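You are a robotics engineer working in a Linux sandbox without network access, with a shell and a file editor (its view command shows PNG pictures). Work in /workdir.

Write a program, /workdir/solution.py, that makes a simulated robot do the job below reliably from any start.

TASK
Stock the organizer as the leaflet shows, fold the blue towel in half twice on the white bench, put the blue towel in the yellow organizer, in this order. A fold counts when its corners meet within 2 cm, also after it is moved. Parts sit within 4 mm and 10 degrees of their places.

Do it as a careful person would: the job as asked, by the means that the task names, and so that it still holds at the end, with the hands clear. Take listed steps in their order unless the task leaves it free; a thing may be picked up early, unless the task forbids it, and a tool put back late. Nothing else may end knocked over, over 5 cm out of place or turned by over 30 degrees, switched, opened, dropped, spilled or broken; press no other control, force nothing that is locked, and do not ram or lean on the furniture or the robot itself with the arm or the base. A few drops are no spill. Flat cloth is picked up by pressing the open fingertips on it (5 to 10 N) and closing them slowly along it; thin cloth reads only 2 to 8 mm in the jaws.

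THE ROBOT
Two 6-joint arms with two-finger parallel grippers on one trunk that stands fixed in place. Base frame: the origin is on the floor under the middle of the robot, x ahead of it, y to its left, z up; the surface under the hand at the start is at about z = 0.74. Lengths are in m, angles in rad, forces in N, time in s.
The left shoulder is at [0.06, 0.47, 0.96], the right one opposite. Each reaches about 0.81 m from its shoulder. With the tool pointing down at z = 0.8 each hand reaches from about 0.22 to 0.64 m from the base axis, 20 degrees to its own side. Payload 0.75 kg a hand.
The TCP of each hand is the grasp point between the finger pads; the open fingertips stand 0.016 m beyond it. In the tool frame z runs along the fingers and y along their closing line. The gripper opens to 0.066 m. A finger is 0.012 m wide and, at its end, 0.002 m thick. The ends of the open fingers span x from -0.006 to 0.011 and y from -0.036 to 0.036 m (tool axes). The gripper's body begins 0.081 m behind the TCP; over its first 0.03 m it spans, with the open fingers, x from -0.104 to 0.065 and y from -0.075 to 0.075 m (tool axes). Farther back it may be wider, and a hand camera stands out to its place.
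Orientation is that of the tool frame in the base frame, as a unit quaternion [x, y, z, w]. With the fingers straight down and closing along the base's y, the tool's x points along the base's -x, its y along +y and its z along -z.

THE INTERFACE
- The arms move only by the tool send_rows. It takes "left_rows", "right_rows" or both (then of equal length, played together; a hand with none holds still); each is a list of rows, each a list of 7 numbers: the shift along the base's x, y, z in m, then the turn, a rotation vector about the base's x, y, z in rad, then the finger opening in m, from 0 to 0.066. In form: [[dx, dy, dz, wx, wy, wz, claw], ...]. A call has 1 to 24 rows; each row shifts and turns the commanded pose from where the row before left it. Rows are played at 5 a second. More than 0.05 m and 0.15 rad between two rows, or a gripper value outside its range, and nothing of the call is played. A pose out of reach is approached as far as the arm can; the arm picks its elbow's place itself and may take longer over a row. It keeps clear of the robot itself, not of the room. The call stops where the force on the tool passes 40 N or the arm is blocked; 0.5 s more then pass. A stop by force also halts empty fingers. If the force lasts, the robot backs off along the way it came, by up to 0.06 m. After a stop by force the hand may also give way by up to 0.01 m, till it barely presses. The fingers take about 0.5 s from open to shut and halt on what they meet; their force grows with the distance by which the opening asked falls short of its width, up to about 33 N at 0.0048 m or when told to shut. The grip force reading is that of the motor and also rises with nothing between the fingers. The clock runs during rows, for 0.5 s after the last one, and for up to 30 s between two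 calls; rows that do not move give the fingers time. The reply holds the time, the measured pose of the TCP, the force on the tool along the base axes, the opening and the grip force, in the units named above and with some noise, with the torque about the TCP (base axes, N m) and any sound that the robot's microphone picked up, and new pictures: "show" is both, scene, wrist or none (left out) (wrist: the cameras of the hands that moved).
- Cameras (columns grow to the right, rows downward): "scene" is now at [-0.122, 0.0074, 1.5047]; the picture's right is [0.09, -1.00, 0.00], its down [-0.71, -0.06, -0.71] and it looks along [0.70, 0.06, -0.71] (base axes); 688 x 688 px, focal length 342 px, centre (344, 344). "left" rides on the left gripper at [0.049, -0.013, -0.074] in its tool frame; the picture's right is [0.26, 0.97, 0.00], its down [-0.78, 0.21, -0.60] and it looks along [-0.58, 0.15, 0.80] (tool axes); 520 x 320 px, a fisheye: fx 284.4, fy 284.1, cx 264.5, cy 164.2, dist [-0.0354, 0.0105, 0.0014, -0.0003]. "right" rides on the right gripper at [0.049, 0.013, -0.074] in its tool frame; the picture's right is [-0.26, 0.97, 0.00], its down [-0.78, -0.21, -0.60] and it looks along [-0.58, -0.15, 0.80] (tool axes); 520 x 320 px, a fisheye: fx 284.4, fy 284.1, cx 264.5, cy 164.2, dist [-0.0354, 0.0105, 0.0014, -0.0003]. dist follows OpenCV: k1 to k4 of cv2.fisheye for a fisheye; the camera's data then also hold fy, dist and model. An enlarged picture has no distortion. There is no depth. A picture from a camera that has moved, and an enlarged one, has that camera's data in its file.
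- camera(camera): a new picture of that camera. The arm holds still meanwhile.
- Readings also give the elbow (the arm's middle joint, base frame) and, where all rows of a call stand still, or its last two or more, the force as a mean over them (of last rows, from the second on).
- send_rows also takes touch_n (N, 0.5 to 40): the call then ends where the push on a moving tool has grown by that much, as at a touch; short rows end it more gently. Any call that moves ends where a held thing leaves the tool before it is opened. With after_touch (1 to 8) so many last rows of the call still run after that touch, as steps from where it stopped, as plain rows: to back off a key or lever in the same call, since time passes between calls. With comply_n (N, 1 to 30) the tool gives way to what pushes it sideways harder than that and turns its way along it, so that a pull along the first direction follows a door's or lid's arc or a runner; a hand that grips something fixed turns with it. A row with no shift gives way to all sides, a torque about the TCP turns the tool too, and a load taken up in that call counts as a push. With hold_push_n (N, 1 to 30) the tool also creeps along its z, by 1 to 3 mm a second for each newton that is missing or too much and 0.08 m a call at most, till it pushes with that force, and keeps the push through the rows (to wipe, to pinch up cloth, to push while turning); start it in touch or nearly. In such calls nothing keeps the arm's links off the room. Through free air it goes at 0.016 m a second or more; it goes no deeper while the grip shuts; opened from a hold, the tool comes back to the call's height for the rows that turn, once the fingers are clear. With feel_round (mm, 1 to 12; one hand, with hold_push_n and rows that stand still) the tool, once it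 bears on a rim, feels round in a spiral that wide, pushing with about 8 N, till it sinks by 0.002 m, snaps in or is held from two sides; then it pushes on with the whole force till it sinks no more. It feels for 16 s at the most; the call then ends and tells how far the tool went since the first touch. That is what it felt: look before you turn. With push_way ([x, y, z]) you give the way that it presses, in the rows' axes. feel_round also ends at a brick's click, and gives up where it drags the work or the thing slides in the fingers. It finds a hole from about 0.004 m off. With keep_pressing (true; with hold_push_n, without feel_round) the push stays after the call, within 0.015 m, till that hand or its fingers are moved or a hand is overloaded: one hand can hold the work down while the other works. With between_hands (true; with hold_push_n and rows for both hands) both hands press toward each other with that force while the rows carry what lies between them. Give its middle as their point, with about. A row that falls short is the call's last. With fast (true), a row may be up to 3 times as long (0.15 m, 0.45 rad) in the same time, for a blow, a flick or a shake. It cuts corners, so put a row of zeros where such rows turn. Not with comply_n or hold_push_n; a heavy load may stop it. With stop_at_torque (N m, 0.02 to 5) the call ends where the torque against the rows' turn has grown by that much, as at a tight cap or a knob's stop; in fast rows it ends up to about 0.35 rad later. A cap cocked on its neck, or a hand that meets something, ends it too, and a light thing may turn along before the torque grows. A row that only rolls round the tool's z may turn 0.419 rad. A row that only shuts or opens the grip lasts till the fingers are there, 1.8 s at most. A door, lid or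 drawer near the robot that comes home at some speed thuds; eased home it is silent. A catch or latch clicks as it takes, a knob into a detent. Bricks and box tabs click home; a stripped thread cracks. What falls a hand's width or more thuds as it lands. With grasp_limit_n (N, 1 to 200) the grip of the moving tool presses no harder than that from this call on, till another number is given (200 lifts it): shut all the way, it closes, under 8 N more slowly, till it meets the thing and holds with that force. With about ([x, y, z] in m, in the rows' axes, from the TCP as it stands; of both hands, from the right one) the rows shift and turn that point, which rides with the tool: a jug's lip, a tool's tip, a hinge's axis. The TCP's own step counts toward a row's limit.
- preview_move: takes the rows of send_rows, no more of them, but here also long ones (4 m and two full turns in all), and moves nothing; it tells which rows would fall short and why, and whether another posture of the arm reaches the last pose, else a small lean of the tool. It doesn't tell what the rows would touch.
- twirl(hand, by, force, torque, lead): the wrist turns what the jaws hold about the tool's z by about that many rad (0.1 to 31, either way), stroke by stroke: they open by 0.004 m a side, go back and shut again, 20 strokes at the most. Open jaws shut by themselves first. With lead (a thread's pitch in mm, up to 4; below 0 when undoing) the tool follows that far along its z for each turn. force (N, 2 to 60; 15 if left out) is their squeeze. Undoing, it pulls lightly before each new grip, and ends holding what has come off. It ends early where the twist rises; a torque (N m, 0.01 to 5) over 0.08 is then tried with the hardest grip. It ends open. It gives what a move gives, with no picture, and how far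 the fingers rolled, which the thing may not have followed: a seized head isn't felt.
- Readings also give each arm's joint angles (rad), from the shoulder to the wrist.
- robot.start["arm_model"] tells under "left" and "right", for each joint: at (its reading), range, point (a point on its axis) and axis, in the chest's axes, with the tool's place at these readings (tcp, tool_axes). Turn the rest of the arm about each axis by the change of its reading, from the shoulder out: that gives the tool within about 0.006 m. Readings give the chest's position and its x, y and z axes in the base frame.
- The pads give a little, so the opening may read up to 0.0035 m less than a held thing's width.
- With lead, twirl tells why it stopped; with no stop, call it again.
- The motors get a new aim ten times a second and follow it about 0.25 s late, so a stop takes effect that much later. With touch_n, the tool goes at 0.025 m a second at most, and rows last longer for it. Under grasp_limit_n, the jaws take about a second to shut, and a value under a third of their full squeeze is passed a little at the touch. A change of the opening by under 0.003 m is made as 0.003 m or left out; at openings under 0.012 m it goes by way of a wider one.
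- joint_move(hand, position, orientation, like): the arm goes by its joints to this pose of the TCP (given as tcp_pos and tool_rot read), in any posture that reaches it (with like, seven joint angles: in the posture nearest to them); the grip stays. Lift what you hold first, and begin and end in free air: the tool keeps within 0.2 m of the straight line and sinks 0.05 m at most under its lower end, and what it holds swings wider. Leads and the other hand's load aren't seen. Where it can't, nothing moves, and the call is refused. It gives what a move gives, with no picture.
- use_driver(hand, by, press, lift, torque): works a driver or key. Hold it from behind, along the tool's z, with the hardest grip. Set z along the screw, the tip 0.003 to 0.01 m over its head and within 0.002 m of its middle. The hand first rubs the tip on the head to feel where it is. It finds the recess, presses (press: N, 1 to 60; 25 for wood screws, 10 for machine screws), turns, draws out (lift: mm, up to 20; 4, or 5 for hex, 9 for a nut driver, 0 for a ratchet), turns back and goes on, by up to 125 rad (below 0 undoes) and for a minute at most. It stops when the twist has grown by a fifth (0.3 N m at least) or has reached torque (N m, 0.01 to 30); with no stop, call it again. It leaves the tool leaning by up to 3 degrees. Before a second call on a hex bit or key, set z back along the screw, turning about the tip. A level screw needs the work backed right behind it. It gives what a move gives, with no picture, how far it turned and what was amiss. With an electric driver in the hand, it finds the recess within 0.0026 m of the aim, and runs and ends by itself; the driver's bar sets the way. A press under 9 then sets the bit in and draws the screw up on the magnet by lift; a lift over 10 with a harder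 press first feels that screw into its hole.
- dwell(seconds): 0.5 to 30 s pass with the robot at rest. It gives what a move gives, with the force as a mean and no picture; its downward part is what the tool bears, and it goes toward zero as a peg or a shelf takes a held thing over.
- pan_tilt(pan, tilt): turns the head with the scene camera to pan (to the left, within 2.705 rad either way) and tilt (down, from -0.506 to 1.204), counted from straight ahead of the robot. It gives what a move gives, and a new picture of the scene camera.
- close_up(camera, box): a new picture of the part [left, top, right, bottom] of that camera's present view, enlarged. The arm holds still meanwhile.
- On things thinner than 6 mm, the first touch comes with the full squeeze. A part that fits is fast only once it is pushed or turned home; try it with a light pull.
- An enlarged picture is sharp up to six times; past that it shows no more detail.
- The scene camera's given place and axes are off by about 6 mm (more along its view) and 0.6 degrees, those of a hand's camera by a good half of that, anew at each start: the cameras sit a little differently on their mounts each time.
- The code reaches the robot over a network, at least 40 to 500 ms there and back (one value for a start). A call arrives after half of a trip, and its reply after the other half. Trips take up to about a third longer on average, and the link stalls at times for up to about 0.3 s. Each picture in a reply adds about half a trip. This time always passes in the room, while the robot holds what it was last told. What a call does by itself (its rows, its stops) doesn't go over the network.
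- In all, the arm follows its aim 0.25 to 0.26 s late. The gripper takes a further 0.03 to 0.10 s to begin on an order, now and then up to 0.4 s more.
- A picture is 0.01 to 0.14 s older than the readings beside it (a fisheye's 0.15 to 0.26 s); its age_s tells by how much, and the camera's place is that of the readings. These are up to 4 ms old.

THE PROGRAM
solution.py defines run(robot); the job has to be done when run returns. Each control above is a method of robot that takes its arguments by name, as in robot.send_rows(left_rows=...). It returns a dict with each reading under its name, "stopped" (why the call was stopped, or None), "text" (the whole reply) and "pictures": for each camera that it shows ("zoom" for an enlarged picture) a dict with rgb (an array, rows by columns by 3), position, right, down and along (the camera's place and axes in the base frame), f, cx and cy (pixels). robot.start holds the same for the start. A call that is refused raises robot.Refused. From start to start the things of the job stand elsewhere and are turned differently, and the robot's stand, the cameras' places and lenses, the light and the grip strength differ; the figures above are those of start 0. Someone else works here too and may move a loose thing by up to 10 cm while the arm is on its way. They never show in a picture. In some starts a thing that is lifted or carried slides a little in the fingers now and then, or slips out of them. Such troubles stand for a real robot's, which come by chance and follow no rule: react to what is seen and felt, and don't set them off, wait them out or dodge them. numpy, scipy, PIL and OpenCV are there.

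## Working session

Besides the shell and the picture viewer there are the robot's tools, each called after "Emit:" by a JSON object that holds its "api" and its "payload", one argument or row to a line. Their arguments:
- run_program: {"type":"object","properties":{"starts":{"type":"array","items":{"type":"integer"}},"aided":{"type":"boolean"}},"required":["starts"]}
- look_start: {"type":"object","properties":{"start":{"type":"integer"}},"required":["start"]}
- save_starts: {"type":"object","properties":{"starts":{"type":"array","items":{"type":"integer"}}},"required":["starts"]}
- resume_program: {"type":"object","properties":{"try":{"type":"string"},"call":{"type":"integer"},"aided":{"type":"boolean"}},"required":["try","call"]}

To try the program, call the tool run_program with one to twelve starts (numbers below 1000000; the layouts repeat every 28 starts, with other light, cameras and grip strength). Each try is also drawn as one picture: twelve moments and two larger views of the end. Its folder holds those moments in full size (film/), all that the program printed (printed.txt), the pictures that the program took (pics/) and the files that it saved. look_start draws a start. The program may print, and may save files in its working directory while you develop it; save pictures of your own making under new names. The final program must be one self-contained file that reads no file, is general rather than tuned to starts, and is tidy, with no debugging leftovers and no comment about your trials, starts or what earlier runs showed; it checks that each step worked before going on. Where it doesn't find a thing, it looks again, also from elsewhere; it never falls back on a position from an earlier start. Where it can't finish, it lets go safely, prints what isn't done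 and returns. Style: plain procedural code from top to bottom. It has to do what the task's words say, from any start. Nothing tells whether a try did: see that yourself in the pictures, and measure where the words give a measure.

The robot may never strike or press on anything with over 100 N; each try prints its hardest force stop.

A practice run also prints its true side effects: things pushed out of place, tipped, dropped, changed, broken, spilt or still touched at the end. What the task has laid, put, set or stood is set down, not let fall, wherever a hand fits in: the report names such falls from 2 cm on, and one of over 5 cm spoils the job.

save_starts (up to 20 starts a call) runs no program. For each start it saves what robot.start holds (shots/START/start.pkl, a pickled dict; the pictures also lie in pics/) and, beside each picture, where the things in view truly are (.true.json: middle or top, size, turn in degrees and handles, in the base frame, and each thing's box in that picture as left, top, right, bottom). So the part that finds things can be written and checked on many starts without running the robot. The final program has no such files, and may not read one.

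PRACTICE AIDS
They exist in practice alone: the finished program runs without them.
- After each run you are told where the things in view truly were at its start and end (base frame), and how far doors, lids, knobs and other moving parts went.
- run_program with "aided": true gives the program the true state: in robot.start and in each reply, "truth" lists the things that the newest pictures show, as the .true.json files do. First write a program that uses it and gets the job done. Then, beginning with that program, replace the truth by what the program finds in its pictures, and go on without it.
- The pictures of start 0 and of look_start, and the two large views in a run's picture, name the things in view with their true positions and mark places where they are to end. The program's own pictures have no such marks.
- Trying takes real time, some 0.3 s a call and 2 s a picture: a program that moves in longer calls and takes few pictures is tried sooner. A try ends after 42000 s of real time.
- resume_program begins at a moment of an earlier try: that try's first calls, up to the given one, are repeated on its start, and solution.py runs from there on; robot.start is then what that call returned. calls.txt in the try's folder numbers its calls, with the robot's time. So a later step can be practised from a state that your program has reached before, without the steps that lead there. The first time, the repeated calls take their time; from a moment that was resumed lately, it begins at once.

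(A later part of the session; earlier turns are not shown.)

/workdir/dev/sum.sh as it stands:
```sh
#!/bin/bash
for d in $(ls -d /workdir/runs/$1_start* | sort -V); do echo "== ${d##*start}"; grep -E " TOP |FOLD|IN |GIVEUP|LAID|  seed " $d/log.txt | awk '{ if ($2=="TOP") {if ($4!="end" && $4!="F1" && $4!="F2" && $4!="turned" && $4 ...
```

```bash
cd /workdir; grep -n "^def \|^# ---" dev/old_p5_117.py | sed -n 40,80p; sed -n '/^def room_at/,$p' dev/old_p5_117.py
```

```text
418:def take_corner(robot, hand, corner, turn):
425:def take_top_corner(robot, hand, corner, turn):
430:def cloth_path(hand, points):
440:def lead_cloth(robot, ways, step=0.03):
454:def smooth_out(robot, hands):
466:def shove(robot, point, end, turn, level=CLOTH):
494:def hands_gap(left, right):
499:def wheel(robot, middle, axis, half, place, turn):
528:# ---------------------------------------------------------------- pulling the towel open
530:def room_at(points):
535:def within_reach(hand, points):
539:def worth_trying(outline):
545:def trail(body, way, lengths):
553:def possible_drags(hand, hull, centre, corner):
568:def carried(drag, points):
572:def plan_drag(outline, history):
603:def drag_towel(robot, drag):
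618:def fold_corner():
624:def hang_out(robot, hand):
640:def shake_out(robot, outline):
660:def turn_for(pair):
664:def best_pair(outline):
679:def lead_edge(robot, stations, width, y, step=0.03):
689:def near_edge(y):
693:def lay_over_edge(robot, hang, width, y, end, pitch=0):
709:def drop_out(robot):
720:def span():
724:def draw_taut(robot):
737:def corner_again(robot, corner):
745:def spread_towel(robot, pair, take):
772:def pull_in(robot, outline):
def room_at(points):
    """How far points are inside the free part of the bench."""
    return np.min([bench_margin(points), organizer_gap(points), leaflet_gap(points)], axis=0)


def within_reach(hand, points):
    return (0.2 < norm(points - SHOULDER[hand][:2])) & (norm(points - SHOULDER[hand][:2]) < 0.655)


def worth_trying(outline):
    """The outline's corners other than the ends of a fold, those counting less where a grip has failed."""
    return [dict(corner, quality=corner['quality'] * 0.2 ** sum(norm(corner['point'] - point) < 0.03 for point in TOWEL['missed']))
            for corner in outline_corners(outline) if TOWEL['loose'] is None or corner['inward'] @ heading(TOWEL['loose']) < -0.4]


def trail(body, way, lengths):
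    """A flat thing is dragged by a point, its middle lying at body from there. Returns its turn and its travel."""
    arm = 1.2 * norm(body)
    before = wrap(bearing(-body) - way)
    after = 2 * np.arctan(np.tan(before / 2) * np.exp(-lengths / arm))
    return after - before, lengths + arm * np.log(np.cos(before / 2) ** 2 / np.cos(after / 2) ** 2)


def possible_drags(hand, hull, centre, corner):
    """For each drag by this corner that the room allows: its end, the towel's turn and the towel's travel."""
    point, lengths, drags = corner['point'], np.arange(0.04, 0.5, 0.025), []
    least = min(room_at(hull).min() - 0.02, 0.0)
    for way in bearing(point - centre) + np.radians(np.arange(-90, 91, 10)):
        turns, travels = trail(centre - point, way, lengths)
        ends = point + lengths[:, None] * heading(way)
        hulls = ends[:, None] + (hull - point) @ np.swapaxes(rot_z(turns), 1, 2)[:, :2, :2]
        fine = (room_at(hulls).min(1) > least) & (room_at(ends) > 0.035) & within_reach(hand, ends) & (organizer_gap(ends) > 0.055)
        for k in range(np.argmin(np.r_[fine, False])):
            drags.append({'hand': hand, 'corner': corner, 'end': ends[k], 'turn': turns[k], 'travel': travels[k],
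                          'way': way, 'hull': hulls[k], 'body': centre - point})
    return drags


def carried(drag, points):
    return drag['end'] + (points - drag['corner']['point']) @ rot_z(drag['turn'])[:2, :2].T


def plan_drag(outline, history):
    """The drag that pulls out the most cloth or brings a corner to the right hand, also counting the next one. Or None."""
    hull = cv2.approxPolyDP(cv2.convexHull(outline.astype(np.float32)), 0.006, True)[:, 0].astype(float)
    centre, corners = centre_of(outline), worth_trying(outline)
    for corner in corners:
        out = unit(corner['point'] - centre)
        corner['short'] = max(norm(SIDES) - np.ptp(hull @ out), 0)
        corner['fresh'] = 1 / (1 + 3 * sum(weight * max(out @ way, 0) ** 4 for way, weight in history))

    def gain(drag):
        corner, right = drag['corner'], SHOULDER['right'][:2]
        spread = min(drag['travel'], 1.6 * corner['short'] + 0.02, 0.28)
        handed = ramp(norm(drag['end'] - right), 0.68, 0.6) - ramp(norm(corner['point'] - right), 0.68, 0.6)
        return corner['quality'] * corner['fresh'] * (spread + 0.25 * max(handed, 0)) * (1 - 0.25 * abs(drag['turn']))

    best = (0, None)
    for corner in corners:
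        hand = next((hand for hand in ARM if can_take(hand, corner, 0)), None)
        drags = sorted(possible_drags(hand, hull, centre, corner) if hand else [], key=lambda drag: -gain(drag))
        for drag in drags[:6] + drags[6::12]:
            later = [0]
            for other in corners:
                moved = dict(other, point=carried(drag, other['point']))
                if other is not corner and other['quality'] > 0.25 and within_reach('left', moved['point']) and room_at(moved['point']) > 0.01:
                    later += map(gain, possible_drags('left', drag['hull'], carried(drag, centre), moved))
            score = gain(drag) + 0.3 * max(later) + 0.1 * min(room_at(drag['hull']).min(), 0)
            if score > best[0]:
                best = (score, drag)
    return best[1]


def drag_towel(robot, drag):
    hand, corner = drag['hand'], drag['corner']
    if not take_corner(robot, hand, corner, drag['turn']):
        return False
    start, way = tips(hand)[:2], []
    length = norm(drag['end'] - start)
    for gone in np.linspace(0, length, 8)[1:]:
        way.append([*(start + gone * unit(drag['end'] - start)), CLOTH + min(0.014, 0.004 + 0.2 * (length - gone)),
                    ARM[hand]['yaw'] + trail(drag['body'], drag['way'], gone)[0]])
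    lead_cloth(robot, {hand: way})
    smooth_out(robot, [hand])
    TOWEL['middle'] = carried(drag, corner['point'] + drag['body'])
    return True


def fold_corner():
    """Where the towel's near right corner is to lie for folding."""
    x = max(TOP['edges'][0] + 0.04, 0.3)
    return np.array([x, max(organizer_corners()[:, 1].max() + 0.04, np.interp(x, [0.3, 0.4], [0.01, -0.04]))])


def hang_out(robot, hand):
    """Lifts the towel by the one hand that holds it till it hangs free, and draws it out on the bench."""
    (x, y), start, yaw = fold_corner(), tips(hand)[:2], wrap(ARM[hand]['yaw'])
    first, last = ((x + 0.1, y + 0.05), (x + 0.12, y + 0.42)) if hand == 'left' else ((x + 0.06, y + 0.08), (x + 0.16, y + 0.06))
    first, last, ARM[hand]['yaw'] = np.array(first), np.array(last), yaw
    end = -0.5 * SIDE[hand] + np.clip(yaw + 0.5 * SIDE[hand], -1.2, 1.2)
    ARM[hand]['lean'], TOWEL['loose'] = 0, None
    lead_cloth(robot, {hand: [[*start, max(tips(hand)[2], BENCH + 0.12), yaw], [start[0], max(start[1], first[1] - 0.1), BENCH + 0.35, end],
                              [*first, BENCH + 0.45, end]]}, 0.04)
    robot.dwell(seconds=1)
    lead_cloth(robot, {hand: [[*(first + share * (last - first)), BENCH + z, end]
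                              for share, z in ((0.12, 0.39), (0.45, 0.24), (0.85, 0.08), (1, 0.02))]})
    smooth_out(robot, [hand])
    TOWEL['middle'] = (first + last) / 2


def shake_out(robot, outline):
    """Hangs a tangled towel from one point, which leaves a true corner lying free at its other end."""
    corners = sorted(worth_trying(outline), key=lambda corner: -corner['quality'])
    for hand, corner in [(hand, corner) for hand in ARM for corner in corners if corner['quality'] > 0.15 and can_take(hand, corner, 0)][:1]:
        if take_top_corner(robot, hand, corner, 0):
            return hang_out(robot, hand)
    inside = outline[::10] + 0.03 * unit(centre_of(outline) - outline[::10])
    for hand in ARM:
        for point in inside[np.argsort(-room_at(inside))]:
            yaw = bearing(point - SHOULDER[hand][:2])
            pose = level_tips(hand, at(point, CLOTH + 0.003), yaw)
            if (pose is not None and (room_at(point) > 0.02 or beyond_tray(point) < -0.04)
                    and all(norm(point - missed) > 0.03 for missed in TOWEL['missed'])):
                grips = {hand: {'pose': pose, 'yaw': yaw, 'opening': OPEN, 'drift': (0, 0)}}
                hover(robot, grips)
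                TOWEL['missed'].append(point)
                return close_on_cloth(robot, grips, step=0.013) and hang_out(robot, hand)
    raise GiveUp('the towel lies out of reach')


def turn_for(pair):
    return wrap(np.pi / 2 - bearing(pair['left']['point'] - pair['right']['point']))


def best_pair(outline):
    """The two corners, one for each hand, that most likely are the ends of one edge. Returns that likelihood too."""
    corners, best = worth_trying(outline), (0, None)
    for pair in ({'right': right, 'left': left} for right in corners for left in corners if left is not right):
        edge, turn = bearing(pair['left']['point'] - pair['right']['point']), turn_for(pair)
        angles = np.array([wrap(edge - bearing(pair['right']['inward'])), wrap(bearing(pair['left']['inward']) - edge - np.pi)])
        square = np.exp(-np.sum(((angles * np.sign(angles.sum()) - np.pi / 4) / 0.55) ** 2))
        score = (np.sqrt(pair['left']['quality'] * pair['right']['quality']) * (0.25 + 0.75 * square) * (1 - 0.1 * abs(turn))
                 * ramp(edge_length(pair), 0.18, 0.27) * ramp(edge_length(pair), 0.36, 0.34)
                 * np.prod([ramp(norm(pair[hand]['point'] - SHOULDER[hand][:2]), 0.95, 0.58) for hand in ARM]))
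        if score > best[0] and abs(turn) < 1.9 and all(can_take(hand, pair[hand], turn) for hand in ARM):
            best = (score, pair)
    return best


def lead_edge(robot, stations, width, y, step=0.03):
    """Carries the edge held by both hands through stations (x, z over the bench), square to the robot, so wide and about y."""
    edge = tips('left') - tips('right')
    start = np.r_[(tips('left') + tips('right')) / 2, norm(edge), wrap(bearing(edge) - np.pi / 2)]
    goals = np.array([[x, y, BENCH + z, width, 0] for x, z in stations])
    states = np.vstack([np.linspace(start, goals[0], 7)[1:], goals[1:]])
    return lead_cloth(robot, {hand: [[*(state[:2] + SIDE[hand] * state[3] / 2 * heading(state[4] + np.pi / 2)), state[2],
                                      ARM[hand]['yaw'] + state[4] - start[4]] for state in states] for hand in ARM}, step)


def near_edge(y):
    return (TOP['edges'][0] - TOP['inward'][0, 1] * y) / TOP['inward'][0, 0]


def lay_over_edge(robot, hang, width, y, end, pitch=0):
    """Lowers the end of what hangs so long from the hands in front of the bench, and draws it over the edge onto the bench
    till the hands are at the end. So it comes to lie smooth, with nothing tucked under.
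    With the left fingers pitched back, the layers between them bend less and stay even."""
    edge, rest = near_edge(y), hang - 0.06
    x = max(edge - 0.055, 0.215)
    lead_edge(robot, [(x + 0.04, hang + 0.005), (x - 0.005, hang + 0.005)], width, y)
    if pitch:
        lead_cloth(robot, {'left': [[*tips('left'), ARM['left']['yaw'], ARM['left']['lean'], pitch]]})
    note(robot.dwell(seconds=0.6))
    lead_edge(robot, [(x, rest)], width, y, 0.02)
    peek(robot, 'gap', at_=np.array([x + 0.03, y, BENCH + hang / 2]), half=0.22)
    return lead_edge(robot, [(edge + 0.25 * rest, 0.82 * rest), (edge + 0.68 * rest, 0.45 * rest + 0.01), (min(edge + rest, end - 0.04), 0.035),
                             (end - 0.025, 0.016), (end, 0.01)], width, y, 0.025)


def drop_out(robot):
    """Lays the towel down after a hand has lost it."""
    for hand in ARM:
        if 'tip' in ARM[hand] and not holds_cloth(hand):
            let_go(robot, [hand])
    for hand in ARM:
        if 'tip' in ARM[hand]:
            stand_aside(robot)
            hang_out(robot, hand)


def span():
    return norm(tips('left') - tips('right'))


def draw_taut(robot):
    """Parts the hands till the edge between them holds them back."""
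    def part(step):
        before = span()
        lead_cloth(robot, {'left': [[*(tips('left') + [0, step, 0]), ARM['left']['yaw']]]}, 0.008)
        log('     part', mm(span()), mm(span() - before), ARM['left']['force'])
        return span() - before

    while span() < 0.315 and part(0.015) > 0.009:
        pass
    part(-0.008)


def corner_again(robot, corner):
    """The corner as it lies now that the towel may have been shifted."""
    outline = towel_outline(scene_zoom(robot, at(corner['point'], CLOTH), 0.25))
    alike = [other for other in (outline_corners(outline) if outline is not None else [])
             if other['inward'] @ corner['inward'] > 0.7 and norm(other['point'] - corner['point']) < 0.07]
    return min(alike, key=lambda other: norm(other['point'] - corner['point']), default=corner)


def spread_towel(robot, pair, take):
    """Hangs the towel from two corners and lays it on the bench with them far from the robot. Tells whether it took hold."""
    if not take(robot, 'right', pair['right'], turn_for(pair)):
        return False
    if not take(robot, 'left', corner_again(robot, pair['left']), turn_for(pair)):
        smooth_out(robot, ['right'])
        return False
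    (near, right), width, TOWEL['loose'] = fold_corner(), np.clip(span() - 0.01, 0.2, 0.29), None
    log('   spread', mm(edge_length(pair)), mm(span()), [ARM[hand]['width'] for hand in ARM])
    if (lead_cloth(robot, {hand: [[*tips(hand)[:2], BENCH + 0.08, ARM[hand]['yaw']]] for hand in ARM})
            and lead_edge(robot, [(near, 0.33)], width, right + 0.012 + width / 2, 0.04)):
        draw_taut(robot)
    if not all(map(holds_cloth, ARM)):
        drop_out(robot)
        return True
    width, length = span(), SIDES[int(span() < 0.302)]
    y = right + 0.012 + width / 2
    end = min(near_edge(y) + length + 0.012, 0.045 + np.sqrt(0.73 ** 2 - (right + 0.482) ** 2))
    lay_over_edge(robot, length - 0.01, width, y, end)
    peek(robot, 'laid', at_=np.array([end - 0.15, y, CLOTH]), half=0.24)
    for hand in ARM:
        ARM[hand]['inner'] = abs(ARM[hand]['inner']) * np.sign(heading(ARM[hand]['yaw'] + np.pi / 2) @ [-1, -SIDE[hand]])
    smooth_out(robot, list(ARM))
    TOWEL['middle'] = np.array([end - length / 2, y])
    return True


def pull_in(robot, outline):
    """Draws a towel that hangs over the bench's near edge farther onto it. Tells whether there was room."""
    middle, way = centre_of(outline), min(room_at(outline[outline[:, 0] > outline[:, 0].mean()] + [0.07, 0]).min() + 0.06, 0.07)
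    point = middle + [0.25 * np.ptp(outline[:, 0]), 0]
    return way > 0.02 and any(shove(robot, place, place + [way, 0], 0) for place in (point, middle))
```

```bash
cd /workdir; cat dev/tops.py; python3 dev/tops.py 118 250 7 6:0-13 26:0-6 24:0-6
```

```text
import sys,glob,cv2,numpy as np
# tops.py run size cols start:first-last ...
run,size,mc=sys.argv[1],int(sys.argv[2]),int(sys.argv[3]); rows=[]
for spec in sys.argv[4:]:
    s,*r=spec.split(':'); F=sorted(glob.glob(f'runs/{run}_start{s}/top*.png'))
    if r: a,b=map(int,r[0].split('-')); F=F[a:b+1]
    ims=[cv2.putText(cv2.resize(cv2.imread(f),(size,size),interpolation=cv2.INTER_AREA),s+'.'+f[-6:-4],(int(size*.13),int(size*.26)),0,0.45,(0,0,200),1) for f in F]
    rows+=[i[int(size*.2):int(size*.98),int(size*.12):int(size*.98)] if len(r) else i for i in ims]
rows=[rows[i:i+mc] for i in range(0,len(rows),mc)]
n=max(map(len,rows))
cv2.imwrite('view/a.png',np.vstack([np.hstack(r+[r[0]*0]*(n-len(r))) for r in rows]))
```

View /workdir/view/a.png

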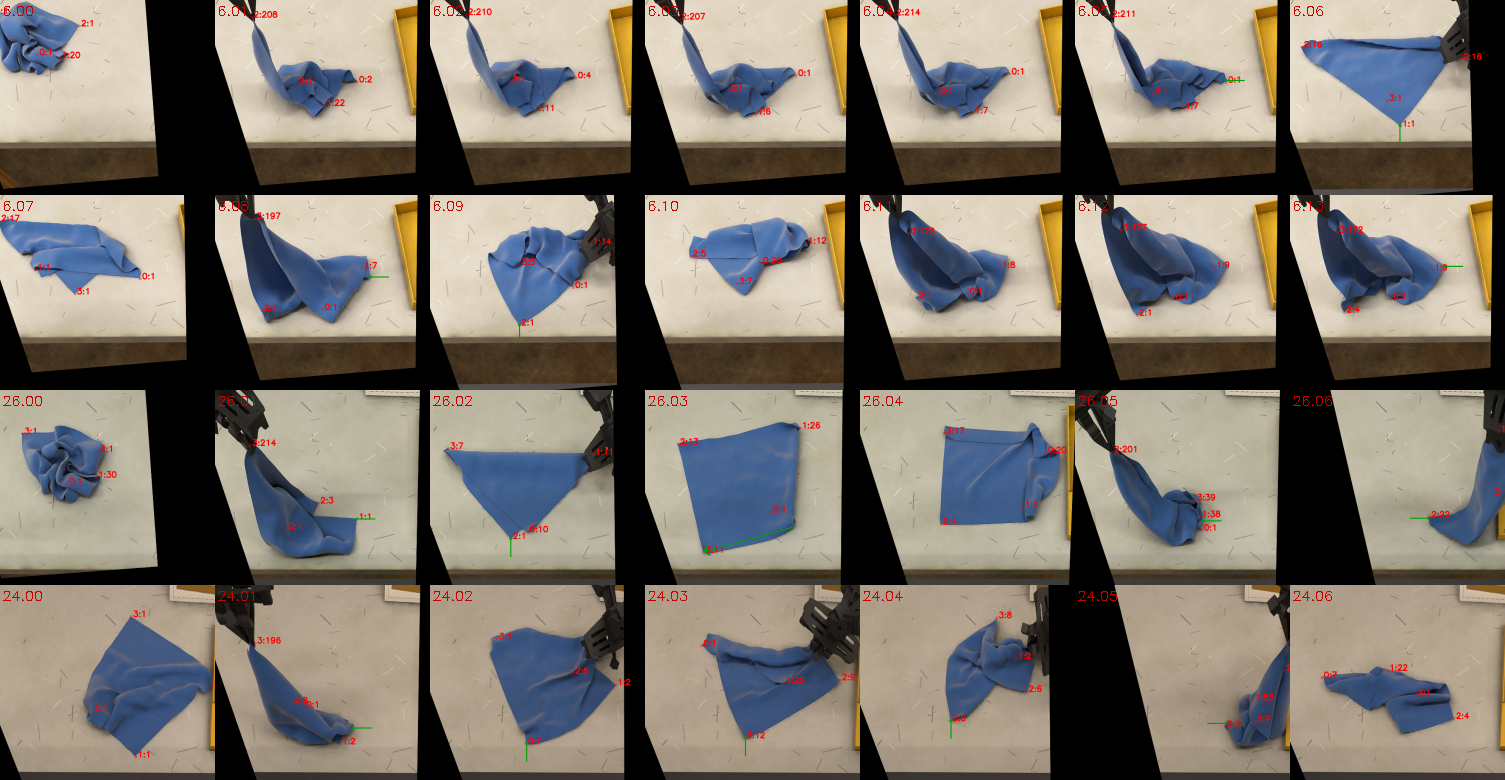

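```bash
cd /workdir; bash dev/sum.sh 117; cat dev/f2v.py; cat dev/mm.py; for s in 12 19; do grep -E "first|seed|gathered|middle 2|LAID 2|shut|FOLD2" runs/118_start$s/log.txt | cut -c1-260; done
```

```text
== 5
0:drag@27 1:drag@58 2:drag@86 3:pair0.66@113 4:fold@169 [F1 True] seed3-2[-13,-19,7] [F2 83 False] 8:pull0.00@276 9:shake@290 10:drag@322 11:pull0.13@350 12:pair0.27@366 13:drag@463 14:pair0.30@491 15:drag@555 16:pair0.61@582 17:pair0.61@640 18:shake@708 19:drag@743 20:pair0.22@769 21:pair0.40@821 22:drag@892 [GIVEUP time limit ] 
== 10
0:drag@24 1:pair0.49@56 2:fold@116 [F1 True] seed3-2[3,2,2] seed3-2[3,2,2] 6:pair0.48@224 7:drag@279 8:pull0.03@324 9:pair0.44@340 10:fold@398 [F1 True] seed2-3[-3,7,4] [F2 30 False] 14:shake@507 15:drag@535 16:pull0.06@565 17:drag@582 18:drag@611 19:pair0.16@643 20:fold@697 [F1 True] seed2-1[-1,1,1] seed2-1[2,-1,1] 24:pull0.00@802 25:pair0.54@817 26:pair0.88@871 [GIVEUP time limit ] 
== 11
0:drag@41 1:pair0.57@78 2:pair0.87@146 3:fold@209 [F1 True] seed3-2[-8,1,0] [F2 14 True] 8:staged@378 [IN True False 67] 10:shake@407 11:drag@463 12:drag@493 13:pull0.10@520 14:drag@535 15:drag@568 16:pair0.23@616 17:drag@692 18:shake@718 19:drag@755 20:pull0.00@781 21:drag@798 22:drag@825 23:pair0.43@856 [GIVEUP time limit ] 
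== 12
0:drag@89 1:pair0.35@120 2:pair0.57@178 3:pair0.62@234 4:drag@308 5:drag@333 6:drag@366 7:shake@390 8:drag@418 9:drag@442 10:drag@466 11:drag@493 12:drag@520 13:shake@543 14:drag@571 15:pair0.23@602 16:drag@657 17:pull0.06@685 18:pair0.75@700 19:fold@754 [F1 False] 21:pair0.23@794 22:pair0.98@865 23:fold@921 [F1 True] [GIVEUP time limit ] 
== 14
0:drag@101 1:pair0.47@132 2:pair0.42@186 3:fold@238 [F1 False] 5:pair0.86@276 6:pair0.89@351 7:pair0.87@402 8:drag@467 9:pair0.28@495 10:pair0.57@552 11:drag@607 12:pair0.51@634 13:shake@690 14:drag@716 15:drag@739 16:drag@765 17:drag@795 18:drag@820 19:pair0.07@849 20:pair0.34@903 21:pair0.44@951 [GIVEUP time limit ] 
== 15
0:drag@105 1:pair0.54@140 2:fold@196 [F1 True] seed3-2[0,3,2] [F2 11 True] 6:staged@330 [IN True False 29] 8:shake@354 9:drag@389 10:pair0.41@419 11:pair0.40@472 12:drag@531 13:pair0.77@562 14:fold@619 [F1 True] seed2-1[-2,-1,10] [F2 43 False] 18:shake@734 19:drag@772 20:pair0.36@803 21:fold@864 [F1 False] 23:pair0.79@904 [GIVEUP time limit ] 
== 16
0:drag@92 1:pair0.40@126 2:pair0.97@181 3:fold@237 [F1 True] seed3-2[-14,9,0] [F2 162 False] 7:pull0.00@348 8:shake@362 9:drag@389 10:drag@417 11:drag@445 12:pull0.21@474 13:pair0.15@489 14:pair0.78@544 15:fold@606 [F1 True] seed0-3[0,5,1] seed0-3[1,4,1] [F2 40 False] 19:shake@739 20:drag@775 21:drag@804 22:drag@832 23:pair0.33@860 24:drag@925 25:drag@949 26:drag@974 [GIVEUP time limit ] 
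== 17
0:drag@98 1:drag@134 2:drag@166 3:drag@190 4:drag@215 5:pull0.28@244 6:pair0.52@259 7:fold@322 [F1 True] seed2-1[-2,5,4] [F2 12 True] 11:staged@463 [IN True True 13] 13:shake@491 14:drag@522 15:drag@553 16:pair0.18@603 17:pair0.64@664 18:fold@724 [F1 True] seed1-2[-8,-1,11] [F2 16 True] 22:staged@860 [IN True True 6] 
== 20
0:drag@25 1:pair0.27@58 2:drag@127 3:drag@155 4:drag@177 5:pair0.15@206 6:pair0.80@262 7:pair0.85@328 8:fold@378 [F1 True] seed2-3[-2,0,6] [F2 21 False] 13:shake@506 14:drag@542 15:pair0.26@572 16:pair0.45@629 17:pair0.94@686 18:fold@742 [F1 True] seed3-2[16,8,10] seed3-2[17,7,10] [F2 179 False] 24:pull0.00@910 [GIVEUP time limit ] 
== 22
0:drag@112 1:pair0.24@150 2:fold@223 [F1 True] seed0-3[2,2,2] [F2 12 True] 6:staged@389 [IN True True 14] 8:shake@419 9:drag@454 10:drag@500 11:pair0.32@535 12:pair0.79@605 13:fold@669 [F1 True] seed0-3[1,3,1] [F2 7 True] 17:staged@834 [IN True True 8] 
== 24
0:drag@27 1:pair0.18@67 2:drag@139 3:pull0.15@169 4:pair0.42@185 5:drag@258 6:drag@291 7:shake@316 8:drag@349 9:drag@374 10:drag@438 11:drag@466 12:pair0.23@500 13:pair0.27@565 14:pair0.37@628 15:shake@696 16:drag@727 17:pair0.21@755 18:drag@812 19:drag@838 20:pair0.25@868 [GIVEUP time limit ] 
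== 25
0:drag@26 1:pair0.31@65 2:fold@145 [F1 True] seed0-3[0,4,1] seed0-3[4,2,1] [F2 20 True] 6:staged@308 [IN True True 15] 8:shake@335 9:drag@366 10:drag@406 11:pair0.54@437 12:fold@492 [F1 True] seed2-1[-15,13,5] seed2-1[-18,13,5] 16:pull0.00@614 17:pair0.29@630 18:fold@710 [F1 True] seed0-3[-4,3,1] [F2 18 True] 22:staged@859 [IN True True 11] 
# f2v.py RUN size start:k ... : the k-th second fold of a start: seed, pinched, hang, gap, landed
import sys,glob,pickle,cv2,numpy as np,os
exec(open('/workdir/dev/p1_core.py').read())
run,size=sys.argv[1],int(sys.argv[2]); rows=[]
TAGS=os.environ.get('T','seed_s pinched_s pinched_l pinched_r hang_s landed_s').split()
for spec in sys.argv[3:]:
    s,k=spec.split(':'); F=sorted(glob.glob(f'/workdir/runs/{run}_start{s}/w*.pkl')); names=[os.path.basename(f)[5:-4] for f in F]
    i=[j for j,n in enumerate(names) if n=='pinched_l'][int(k)]; i=max(j for j in range(i) if names[j]=='seed_s'); ims=[]
    for tag in TAGS:
        j=names.index(tag,i); D=pickle.load(open(F[j],'rb')); c=D['cam']; im=c['rgb'][...,::-1].copy(); sc=size/max(im.shape[:2])
        im=cv2.resize(im,None,fx=sc,fy=sc,interpolation=cv2.INTER_AREA)
        for n,p in enumerate(D['tc']):
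            u=tuple(int(v) for v in project(c,p)*sc); cv2.circle(im,u,2,(0,0,255),1); cv2.putText(im,str(n),(u[0]+3,u[1]),0,0.4,(0,0,255),1)
        cv2.putText(im,f'{spec} {tag}',(3,14),0,0.5,(0,255,0),1); ims.append(cv2.copyMakeBorder(im,0,size-im.shape[0],0,size-im.shape[1],0))
    rows.append(np.hstack(ims))
cv2.imwrite('/workdir/view/a.png',np.vstack(rows))
import os
# mm.py RUN cols size pattern... : montage of raw dumps, e.g. 0:hang_s 4:half:1
import sys,glob,pickle,cv2,numpy as np
sys.path.insert(0,'/workdir/dev')
exec(open('/workdir/dev/p1_core.py').read())
run,cols,size=sys.argv[1],int(sys.argv[2]),int(sys.argv[3]); ims=[]
for spec in sys.argv[4:]:
    s,tag,*k=spec.split(':'); F=sorted(glob.glob(f'/workdir/runs/{run}_start{s}/w*_{tag}.pkl')) if not tag.isdigit() else [f'/workdir/runs/{run}_start{s}/top{int(tag):02d}.pkl']
    for i,f in enumerate(F):
        if k and str(i) not in k[0].split(','): continue
        D=pickle.load(open(f,'rb')); c=D['cam']; im=c['rgb'][...,::-1].copy(); sc=size/max(im.shape[:2])
        im=cv2.resize(im,None,fx=sc,fy=sc,interpolation=cv2.INTER_AREA)
        if D.get('tc') is not None:
            for j,p in enumerate(D['tc']):
                u=tuple(int(v) for v in project(c,p)*sc); cv2.circle(im,u,2,(0,0,255),1); cv2.putText(im,str(j),(u[0]+3,u[1]),0,0.4,(0,0,255),1)
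        cv2.putText(im,f'{s} {tag} {i}',(3,14),0,0.5,(0,255,0),1); ims.append(im)
H=max(i.shape[0] for i in ims); ims=[cv2.copyMakeBorder(i,0,H-i.shape[0],0,size-i.shape[1],0) for i in ims]
ims+=[ims[0]*0]*(-len(ims)%cols)
cv2.imwrite('/workdir/view/a.png',np.vstack([np.hstack(ims[i:i+cols]) for i in range(0,len(ims),cols)]))
379     shut 5.6 ([1, 1, -2], 0.0026, 19) ([0, 4, -1], 0.0071, 14)
439   first low 293 top 290 near[4,0,14] far[1,3,2]
452     shut 5.6 ([2, -4, 0], 0.0075, 26)
453    seed low 243 top 236 near[7,0,14] far[0,4,1] 0.0058 [-18]
466     shut 5.6 ([-1, 5, -1], 0.0032, 22)
467   gathered low 250 top 245 near[7,-1,14] far[2,2,2]
467    middle 2 [-1, -21, 4] [-1, 22, 3] [0.26, 0.6] [124] [167] [0.0024, 0.0031]
478 LAID 2 [25] MAX 84 2-0[21,-62,0] 3-0[14,8,11] 2-1[8,14,0] [132] [130]
488 LAID 2 [20] MAX 86 2-0[-1,-57,0] 3-0[13,3,6] 2-1[8,23,0] 3-2[14,60,6] [128] [130]
498 LAID 2 [34] MAX 81 1-0[-3,-61,0] 2-0[5,-40,0] 3-0[19,17,10] 2-1[8,21,0] 3-2[14,57,10] [126] [130]
506 FOLD2 MAX 82 2-0[14,-48,0] 3-0[15,12,9] 2-1[8,22,0] 3-2[1,60,9] False
640     shut 5.6 ([1, -2, -1], 0.0048, 17) ([-1, 4, -1], 0.0051, 15)
702   first low 291 top 293 near[-5,2,5] far[-3,3,1]
710     shut 2.4 ([0, -2, 0], 0.0034, 27)
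711    seed low 244 top 239 near[-1,3,4] far[-6,1,1] 0.0032 [-18]
723     shut 5.0 ([-1, 5, 0], 0.0039, 25)
724   gathered low 251 top 248 near[-2,2,4] far[-5,0,2]
724    middle 2 [-3, -20, 4] [2, 23, 3] [0.26, 0.6] [123] [166] [0.0032, 0.0037]
734 LAID 2 [2] MAX 11 1-0[-1,-4,1] 2-0[-2,-1,5] 2-1[-1,3,4] 0-3[-7,-1,1] 1-3[-8,-5,2] 2-3[-9,-2,6] [129] [129]
742 FOLD2 MAX 11 1-0[-2,-4,1] 2-0[-3,-2,5] 2-1[-1,2,4] 0-3[-7,0,1] 1-3[-9,-4,2] 2-3[-10,-2,6] True
570     shut 5.7 ([2, 0, 0], 0.0052, 15) ([-2, 2, -1], 0.0049, 16)
616   first low 329 top 319 near[6,4,1] far[-4,3,0]
626     shut 1.8 ([3, -3, 1], 0.0068, 26)
627    seed low 285 top 275 near[6,3,0] far[-4,2,0] 0.0049 [-16]
636     shut 1.9 ([3, 1, -1], 0.0107, 22)
637   gathered low 293 top 283 near[6,2,-1] far[-4,2,0]
637    middle 2 [-2, -21, 4] [-4, 18, 3] [0.26, 0.72] [105] [144] [0.0049, 0.0101]
648 LAID 2 [27] MAX 31 1-0[17,7,3] 2-0[-1,-14,5] 3-0[-5,-16,5] 2-1[-18,-21,2] 3-1[-22,-23,2] 3-2[-4,-2,0] [101] [107]
660 LAID 2 [28] MAX 31 1-0[19,5,4] 2-0[-1,-14,4] 3-0[-5,-15,3] 2-1[-20,-19,0] 1-3[24,20,1] 2-3[4,1,1] [104] [107]
671 LAID 2 [27] MAX 31 1-0[19,5,4] 2-0[-1,-13,4] 3-0[-5,-15,4] 2-1[-20,-18,0] 3-1[-24,-20,0] 3-2[-4,-2,0] [104] [107]
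680 FOLD2 MAX 31 1-0[18,5,3] 2-0[-2,-14,4] 3-0[-6,-15,3] 2-1[-20,-19,1] 3-1[-24,-20,0] 2-3[4,1,1] False
898     shut 5.7 ([-1, 1, 0], 0.0026, 15) ([2, 1, -1], 0.0029, 15)
945   first low 325 top 321 near[-1,2,2] far[-5,2,1]
956     shut 2.9 ([1, 1, 1], 0.0026, 29)
957    seed low 286 top 277 near[3,6,0] far[-6,2,0] 0.0026 [-21]
967     shut 2.3 ([5, 0, -1], 0.0047, 21)
968   gathered low 289 top 279 near[5,8,-2] far[-6,3,1]
968    middle 2 [-4, -16, 4] [-2, 16, 2] [0.26, 0.72] [116] [148] [0.0026, 0.0044]
980 LAID 2 [35] MAX 48 1-0[-12,-45,13] 2-0[-21,-23,0] 3-0[-6,-13,4] 1-2[9,-22,13] 3-2[15,10,4] 1-3[-6,-32,9] [110] [111]
```

```bash
cd /workdir; cat dev/x_gath.py; ls runs/118_start12 | head -80
```

```text
def gathers(fresh=False):
    if fresh: ORDER.clear()
    T = tc(); near = sorted(np.argsort(T[:, 0])[:2], key=lambda k: T[k, 2]) if not ORDER else ORDER[0]
    if not ORDER:
        far = [k for k in range(4) if k not in near]; ORDER.extend([near, [[k for k in far if (k - n) % 2][0] for n in near]])
    return 'low %d top %d' % tuple(1e3 * norm(T[a] - T[b]) for a, b in zip(*ORDER)) + ' near%s far%s' % tuple(str(mm(T[o[1]] - T[o[0]])).replace(' ', '') for o in ORDER)
ORDER = []
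calls.txt
film
film.png
log.txt
pics
printed.txt
solution.py
top00.pkl
top00.png
top01.pkl
top01.png
top02.pkl
top02.png
top03.pkl
top03.png
top04.pkl
top04.png
top05.pkl
top05.png
top06.pkl
top06.png
top07.pkl
top07.png
top08.pkl
top08.png
top09.pkl
top09.png
top10.pkl
top10.png
top11.pkl
top11.png
top12.pkl
top12.png
top13.pkl
top13.png
top14.pkl
top14.png
top15.pkl
top15.png
top16.pkl
top16.png
top17.pkl
top17.png
top18.pkl
top18.png
top19.pkl
top19.png
top20.pkl
top20.png
top21.pkl
top21.png
top22.pkl
top22.png
w000_stack.pkl
w001_stack.pkl
w002_stack.pkl
w003_stack.pkl
w004_pinched_s.pkl
w005_stack.pkl
w006_landed_s.pkl
w007_stack.pkl
w008_landed_s.pkl
w009_stack.pkl
w010_landed_s.pkl
w011_stack.pkl
w012_stack.pkl
w013_stack.pkl
w014_stack.pkl
w015_pinched_s.pkl
w016_stack.pkl
w017_landed_s.pkl
w018_stack.pkl
w019_T1_s.pkl
w020_T1_r.pkl
w021_T3_s.pkl
w022_T3_r.pkl
w023_stack.pkl
```

```bash
cd /workdir; python3 dev/mm.py 118 5 300 12:pinched_s 12:landed_s:0,3 19:pinched_s 19:landed_s:0,3 10:pinched_s 10:landed_s 18:pinched_s 18:landed_s 27:pinched_s 27:landed_s; grep -E "first|seed|gathered|middle 2|LAID 2|shut|FOLD2|TURNED|bear" runs/118_start27/log.txt | cut -c1-200;  sed -n '/FOLD1/,+12p' runs/118_start9/log.txt | cut -c1-220
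```

```text
314     bear ([0, -2, 0], [0], 7) ([0, 1, 1], [-3], 7)
315     bear ([1, -2, -1], [12], 17) ([1, 3, 0], [-8], 10)
316     bear ([1, -2, -1], [6], 13) ([1, 3, 0], [-7], 18)
318     bear ([-1, -2, -1], [-5], 18) ([1, 3, 0], [-5], 14)
319     bear ([-1, -2, -1], [-5], 17) ([1, 3, 0], [0], 17)
326     shut 5.6 ([0, -2, -1], 0.0053, 14) ([3, 2, 0], 0.0038, 15)
365   TURNED 3-0[-3,2,1] 2-1[-3,8,2] True
370   first low 292 top 292 near[-3,8,2] far[-3,2,1]
375     bear ([2, 0, 1], [-5], 6)
376     bear ([2, 0, 0], [9], 19)
378     bear ([2, 0, 0], [5], 22)
379     bear ([2, 0, 0], [2], 26)
381     shut 2.2 ([0, 0, 0], 0.0035, 29)
382    seed low 245 top 237 near[-3,9,2] far[-11,2,1] 0.0032 [-18]
387     bear ([2, 1, 1], [-31], 8)
389     bear ([1, 0, 0], [-7], 15)
390     bear ([1, 0, 0], [-5], 24)
392     bear ([2, 1, 0], [-1], 25)
394     shut 2.2 ([8, 0, 0], 0.0, 21)
819     bear ([-4, 1, 0], [-12], 8) ([1, 1, 0], [-3], 8)
820     bear ([-2, 0, -1], [12], 16) ([2, 2, 0], [-10], 10)
822     bear ([-3, 1, -1], [6], 14) ([2, 2, 0], [-5], 17)
823     bear ([-3, 1, -1], [-1], 17) ([2, 2, 0], [1], 14)
828     shut 5.6 ([-3, 1, -1], 0.0046, 17) ([2, 3, 0], 0.0042, 14)
867   TURNED 3-0[7,0,11] 2-1[4,0,2] True
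872   first low 294 top 291 near[7,0,11] far[4,0,2]
876     bear ([1, -1, 1], [3], 9)
878     bear ([1, -1, 0], [8], 17)
879     bear ([1, -1, 0], [5], 23)
880     bear ([1, -1, 0], [5], 26)
882     bear ([1, -1, 0], [0], 27)
884     shut 2.0 ([4, -2, 0], 0.0032, 26)
885    seed low 241 top 232 near[12,-1,10] far[3,2,2] 0.0032 [-18]
888     bear ([0, 1, 1], [-20], 8)
889     bear ([0, 1, 0], [-9], 13)
890     bear ([0, 2, 0], [-4], 25)
892     bear ([0, 2, 0], [-4], 26)
893     bear ([0, 2, 0], [-1], 25)
899     shut 5.6 ([5, 2, 0], 0.007, 23)
900   gathered low 251 top 241 near[11,0,10] far[1,-1,2]
900    middle 2 [-2, -18, 4] [3, 19, 3] [0.26, 0.6] [128] [165] [0.0028, 0.0063]
910 LAID 2 [6] MAX 15 3-0[6,-6,13] 0-1[-2,3,1] 2-1[7,4,0] 3-1[4,-3,14] 0-2[-9,-1,1] 3-2[-3,-7,14] [123] [128]
918 FOLD2 MAX 16 3-0[5,-7,13] 0-1[-2,4,1] 2-1[8,4,0] 3-1[3,-3,14] 0-2[-10,0,1] 3-2[-5,-7,14] True
934   TURNED 3-0[-4,-7,13] 0-1[3,3,1] 2-1[6,-6,0] 3-1[-1,-4,14] 0-2[-3,9,1] 3-2[-7,2,14] (array([0.5125, 0.0117]), 0.1793806403875351, 0.15367008745670319, np.float64(0.19177566154569187))
520 FOLD1 1-0[-7,14,9] 2-3[-2,3,7] True
520    wheel (np.float64(0.04128503002418148), np.float64(0.7819358848284028), np.float64(-0.0034622785690454627)) 1.567334048225851 -1.5973340482258511
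530     down ([3, -1, -2], [-7, -10, 8]) ([3, 1, -2], [12, -9, -5])
535    wheeled ([3, -1, 0], array([-17.7,  12.2,  13.7])) ([15, 2, -1], array([ -7.9, -17.4,  19. ]))
544    fit [1, 0.5] ([142, 337, 146, 336], [10, 4, 2, 8], [1], [329, -4])
544 TOP 13 turned 0.52 [345, 130, 741, 359, 135, 750, 684, 92, 745, 679, 94, 741]
544   TURNED 1-0[14,5,9] 2-3[5,-2,4] True
544    wheel (np.float64(0.033339012761887526), np.float64(0.6518711634931998), np.float64(1.437269326890648)) -0.13352699990424843 0.10352699990424843
553     down ([3, -1, -1], [-4, -8, -1]) ([0, 2, -2], [6, 0, 5])
556    wheeled ([-3, -14, -1], array([-20.5,  11.6,  14.4])) ([5, 8, 0], array([-10.2, -14.7,  13.5]))
565    fit [1, 0.5] ([144, 335, 145, 332], [11, 4, 2, 4], [2], [344, -32])
565 TOP 14 turned 0.52 [340, 108, 741, 353, 114, 750, 677, 121, 744, 671, 123, 741]
565   TURNED 1-0[13,6,9] 2-3[6,-2,3] True
```

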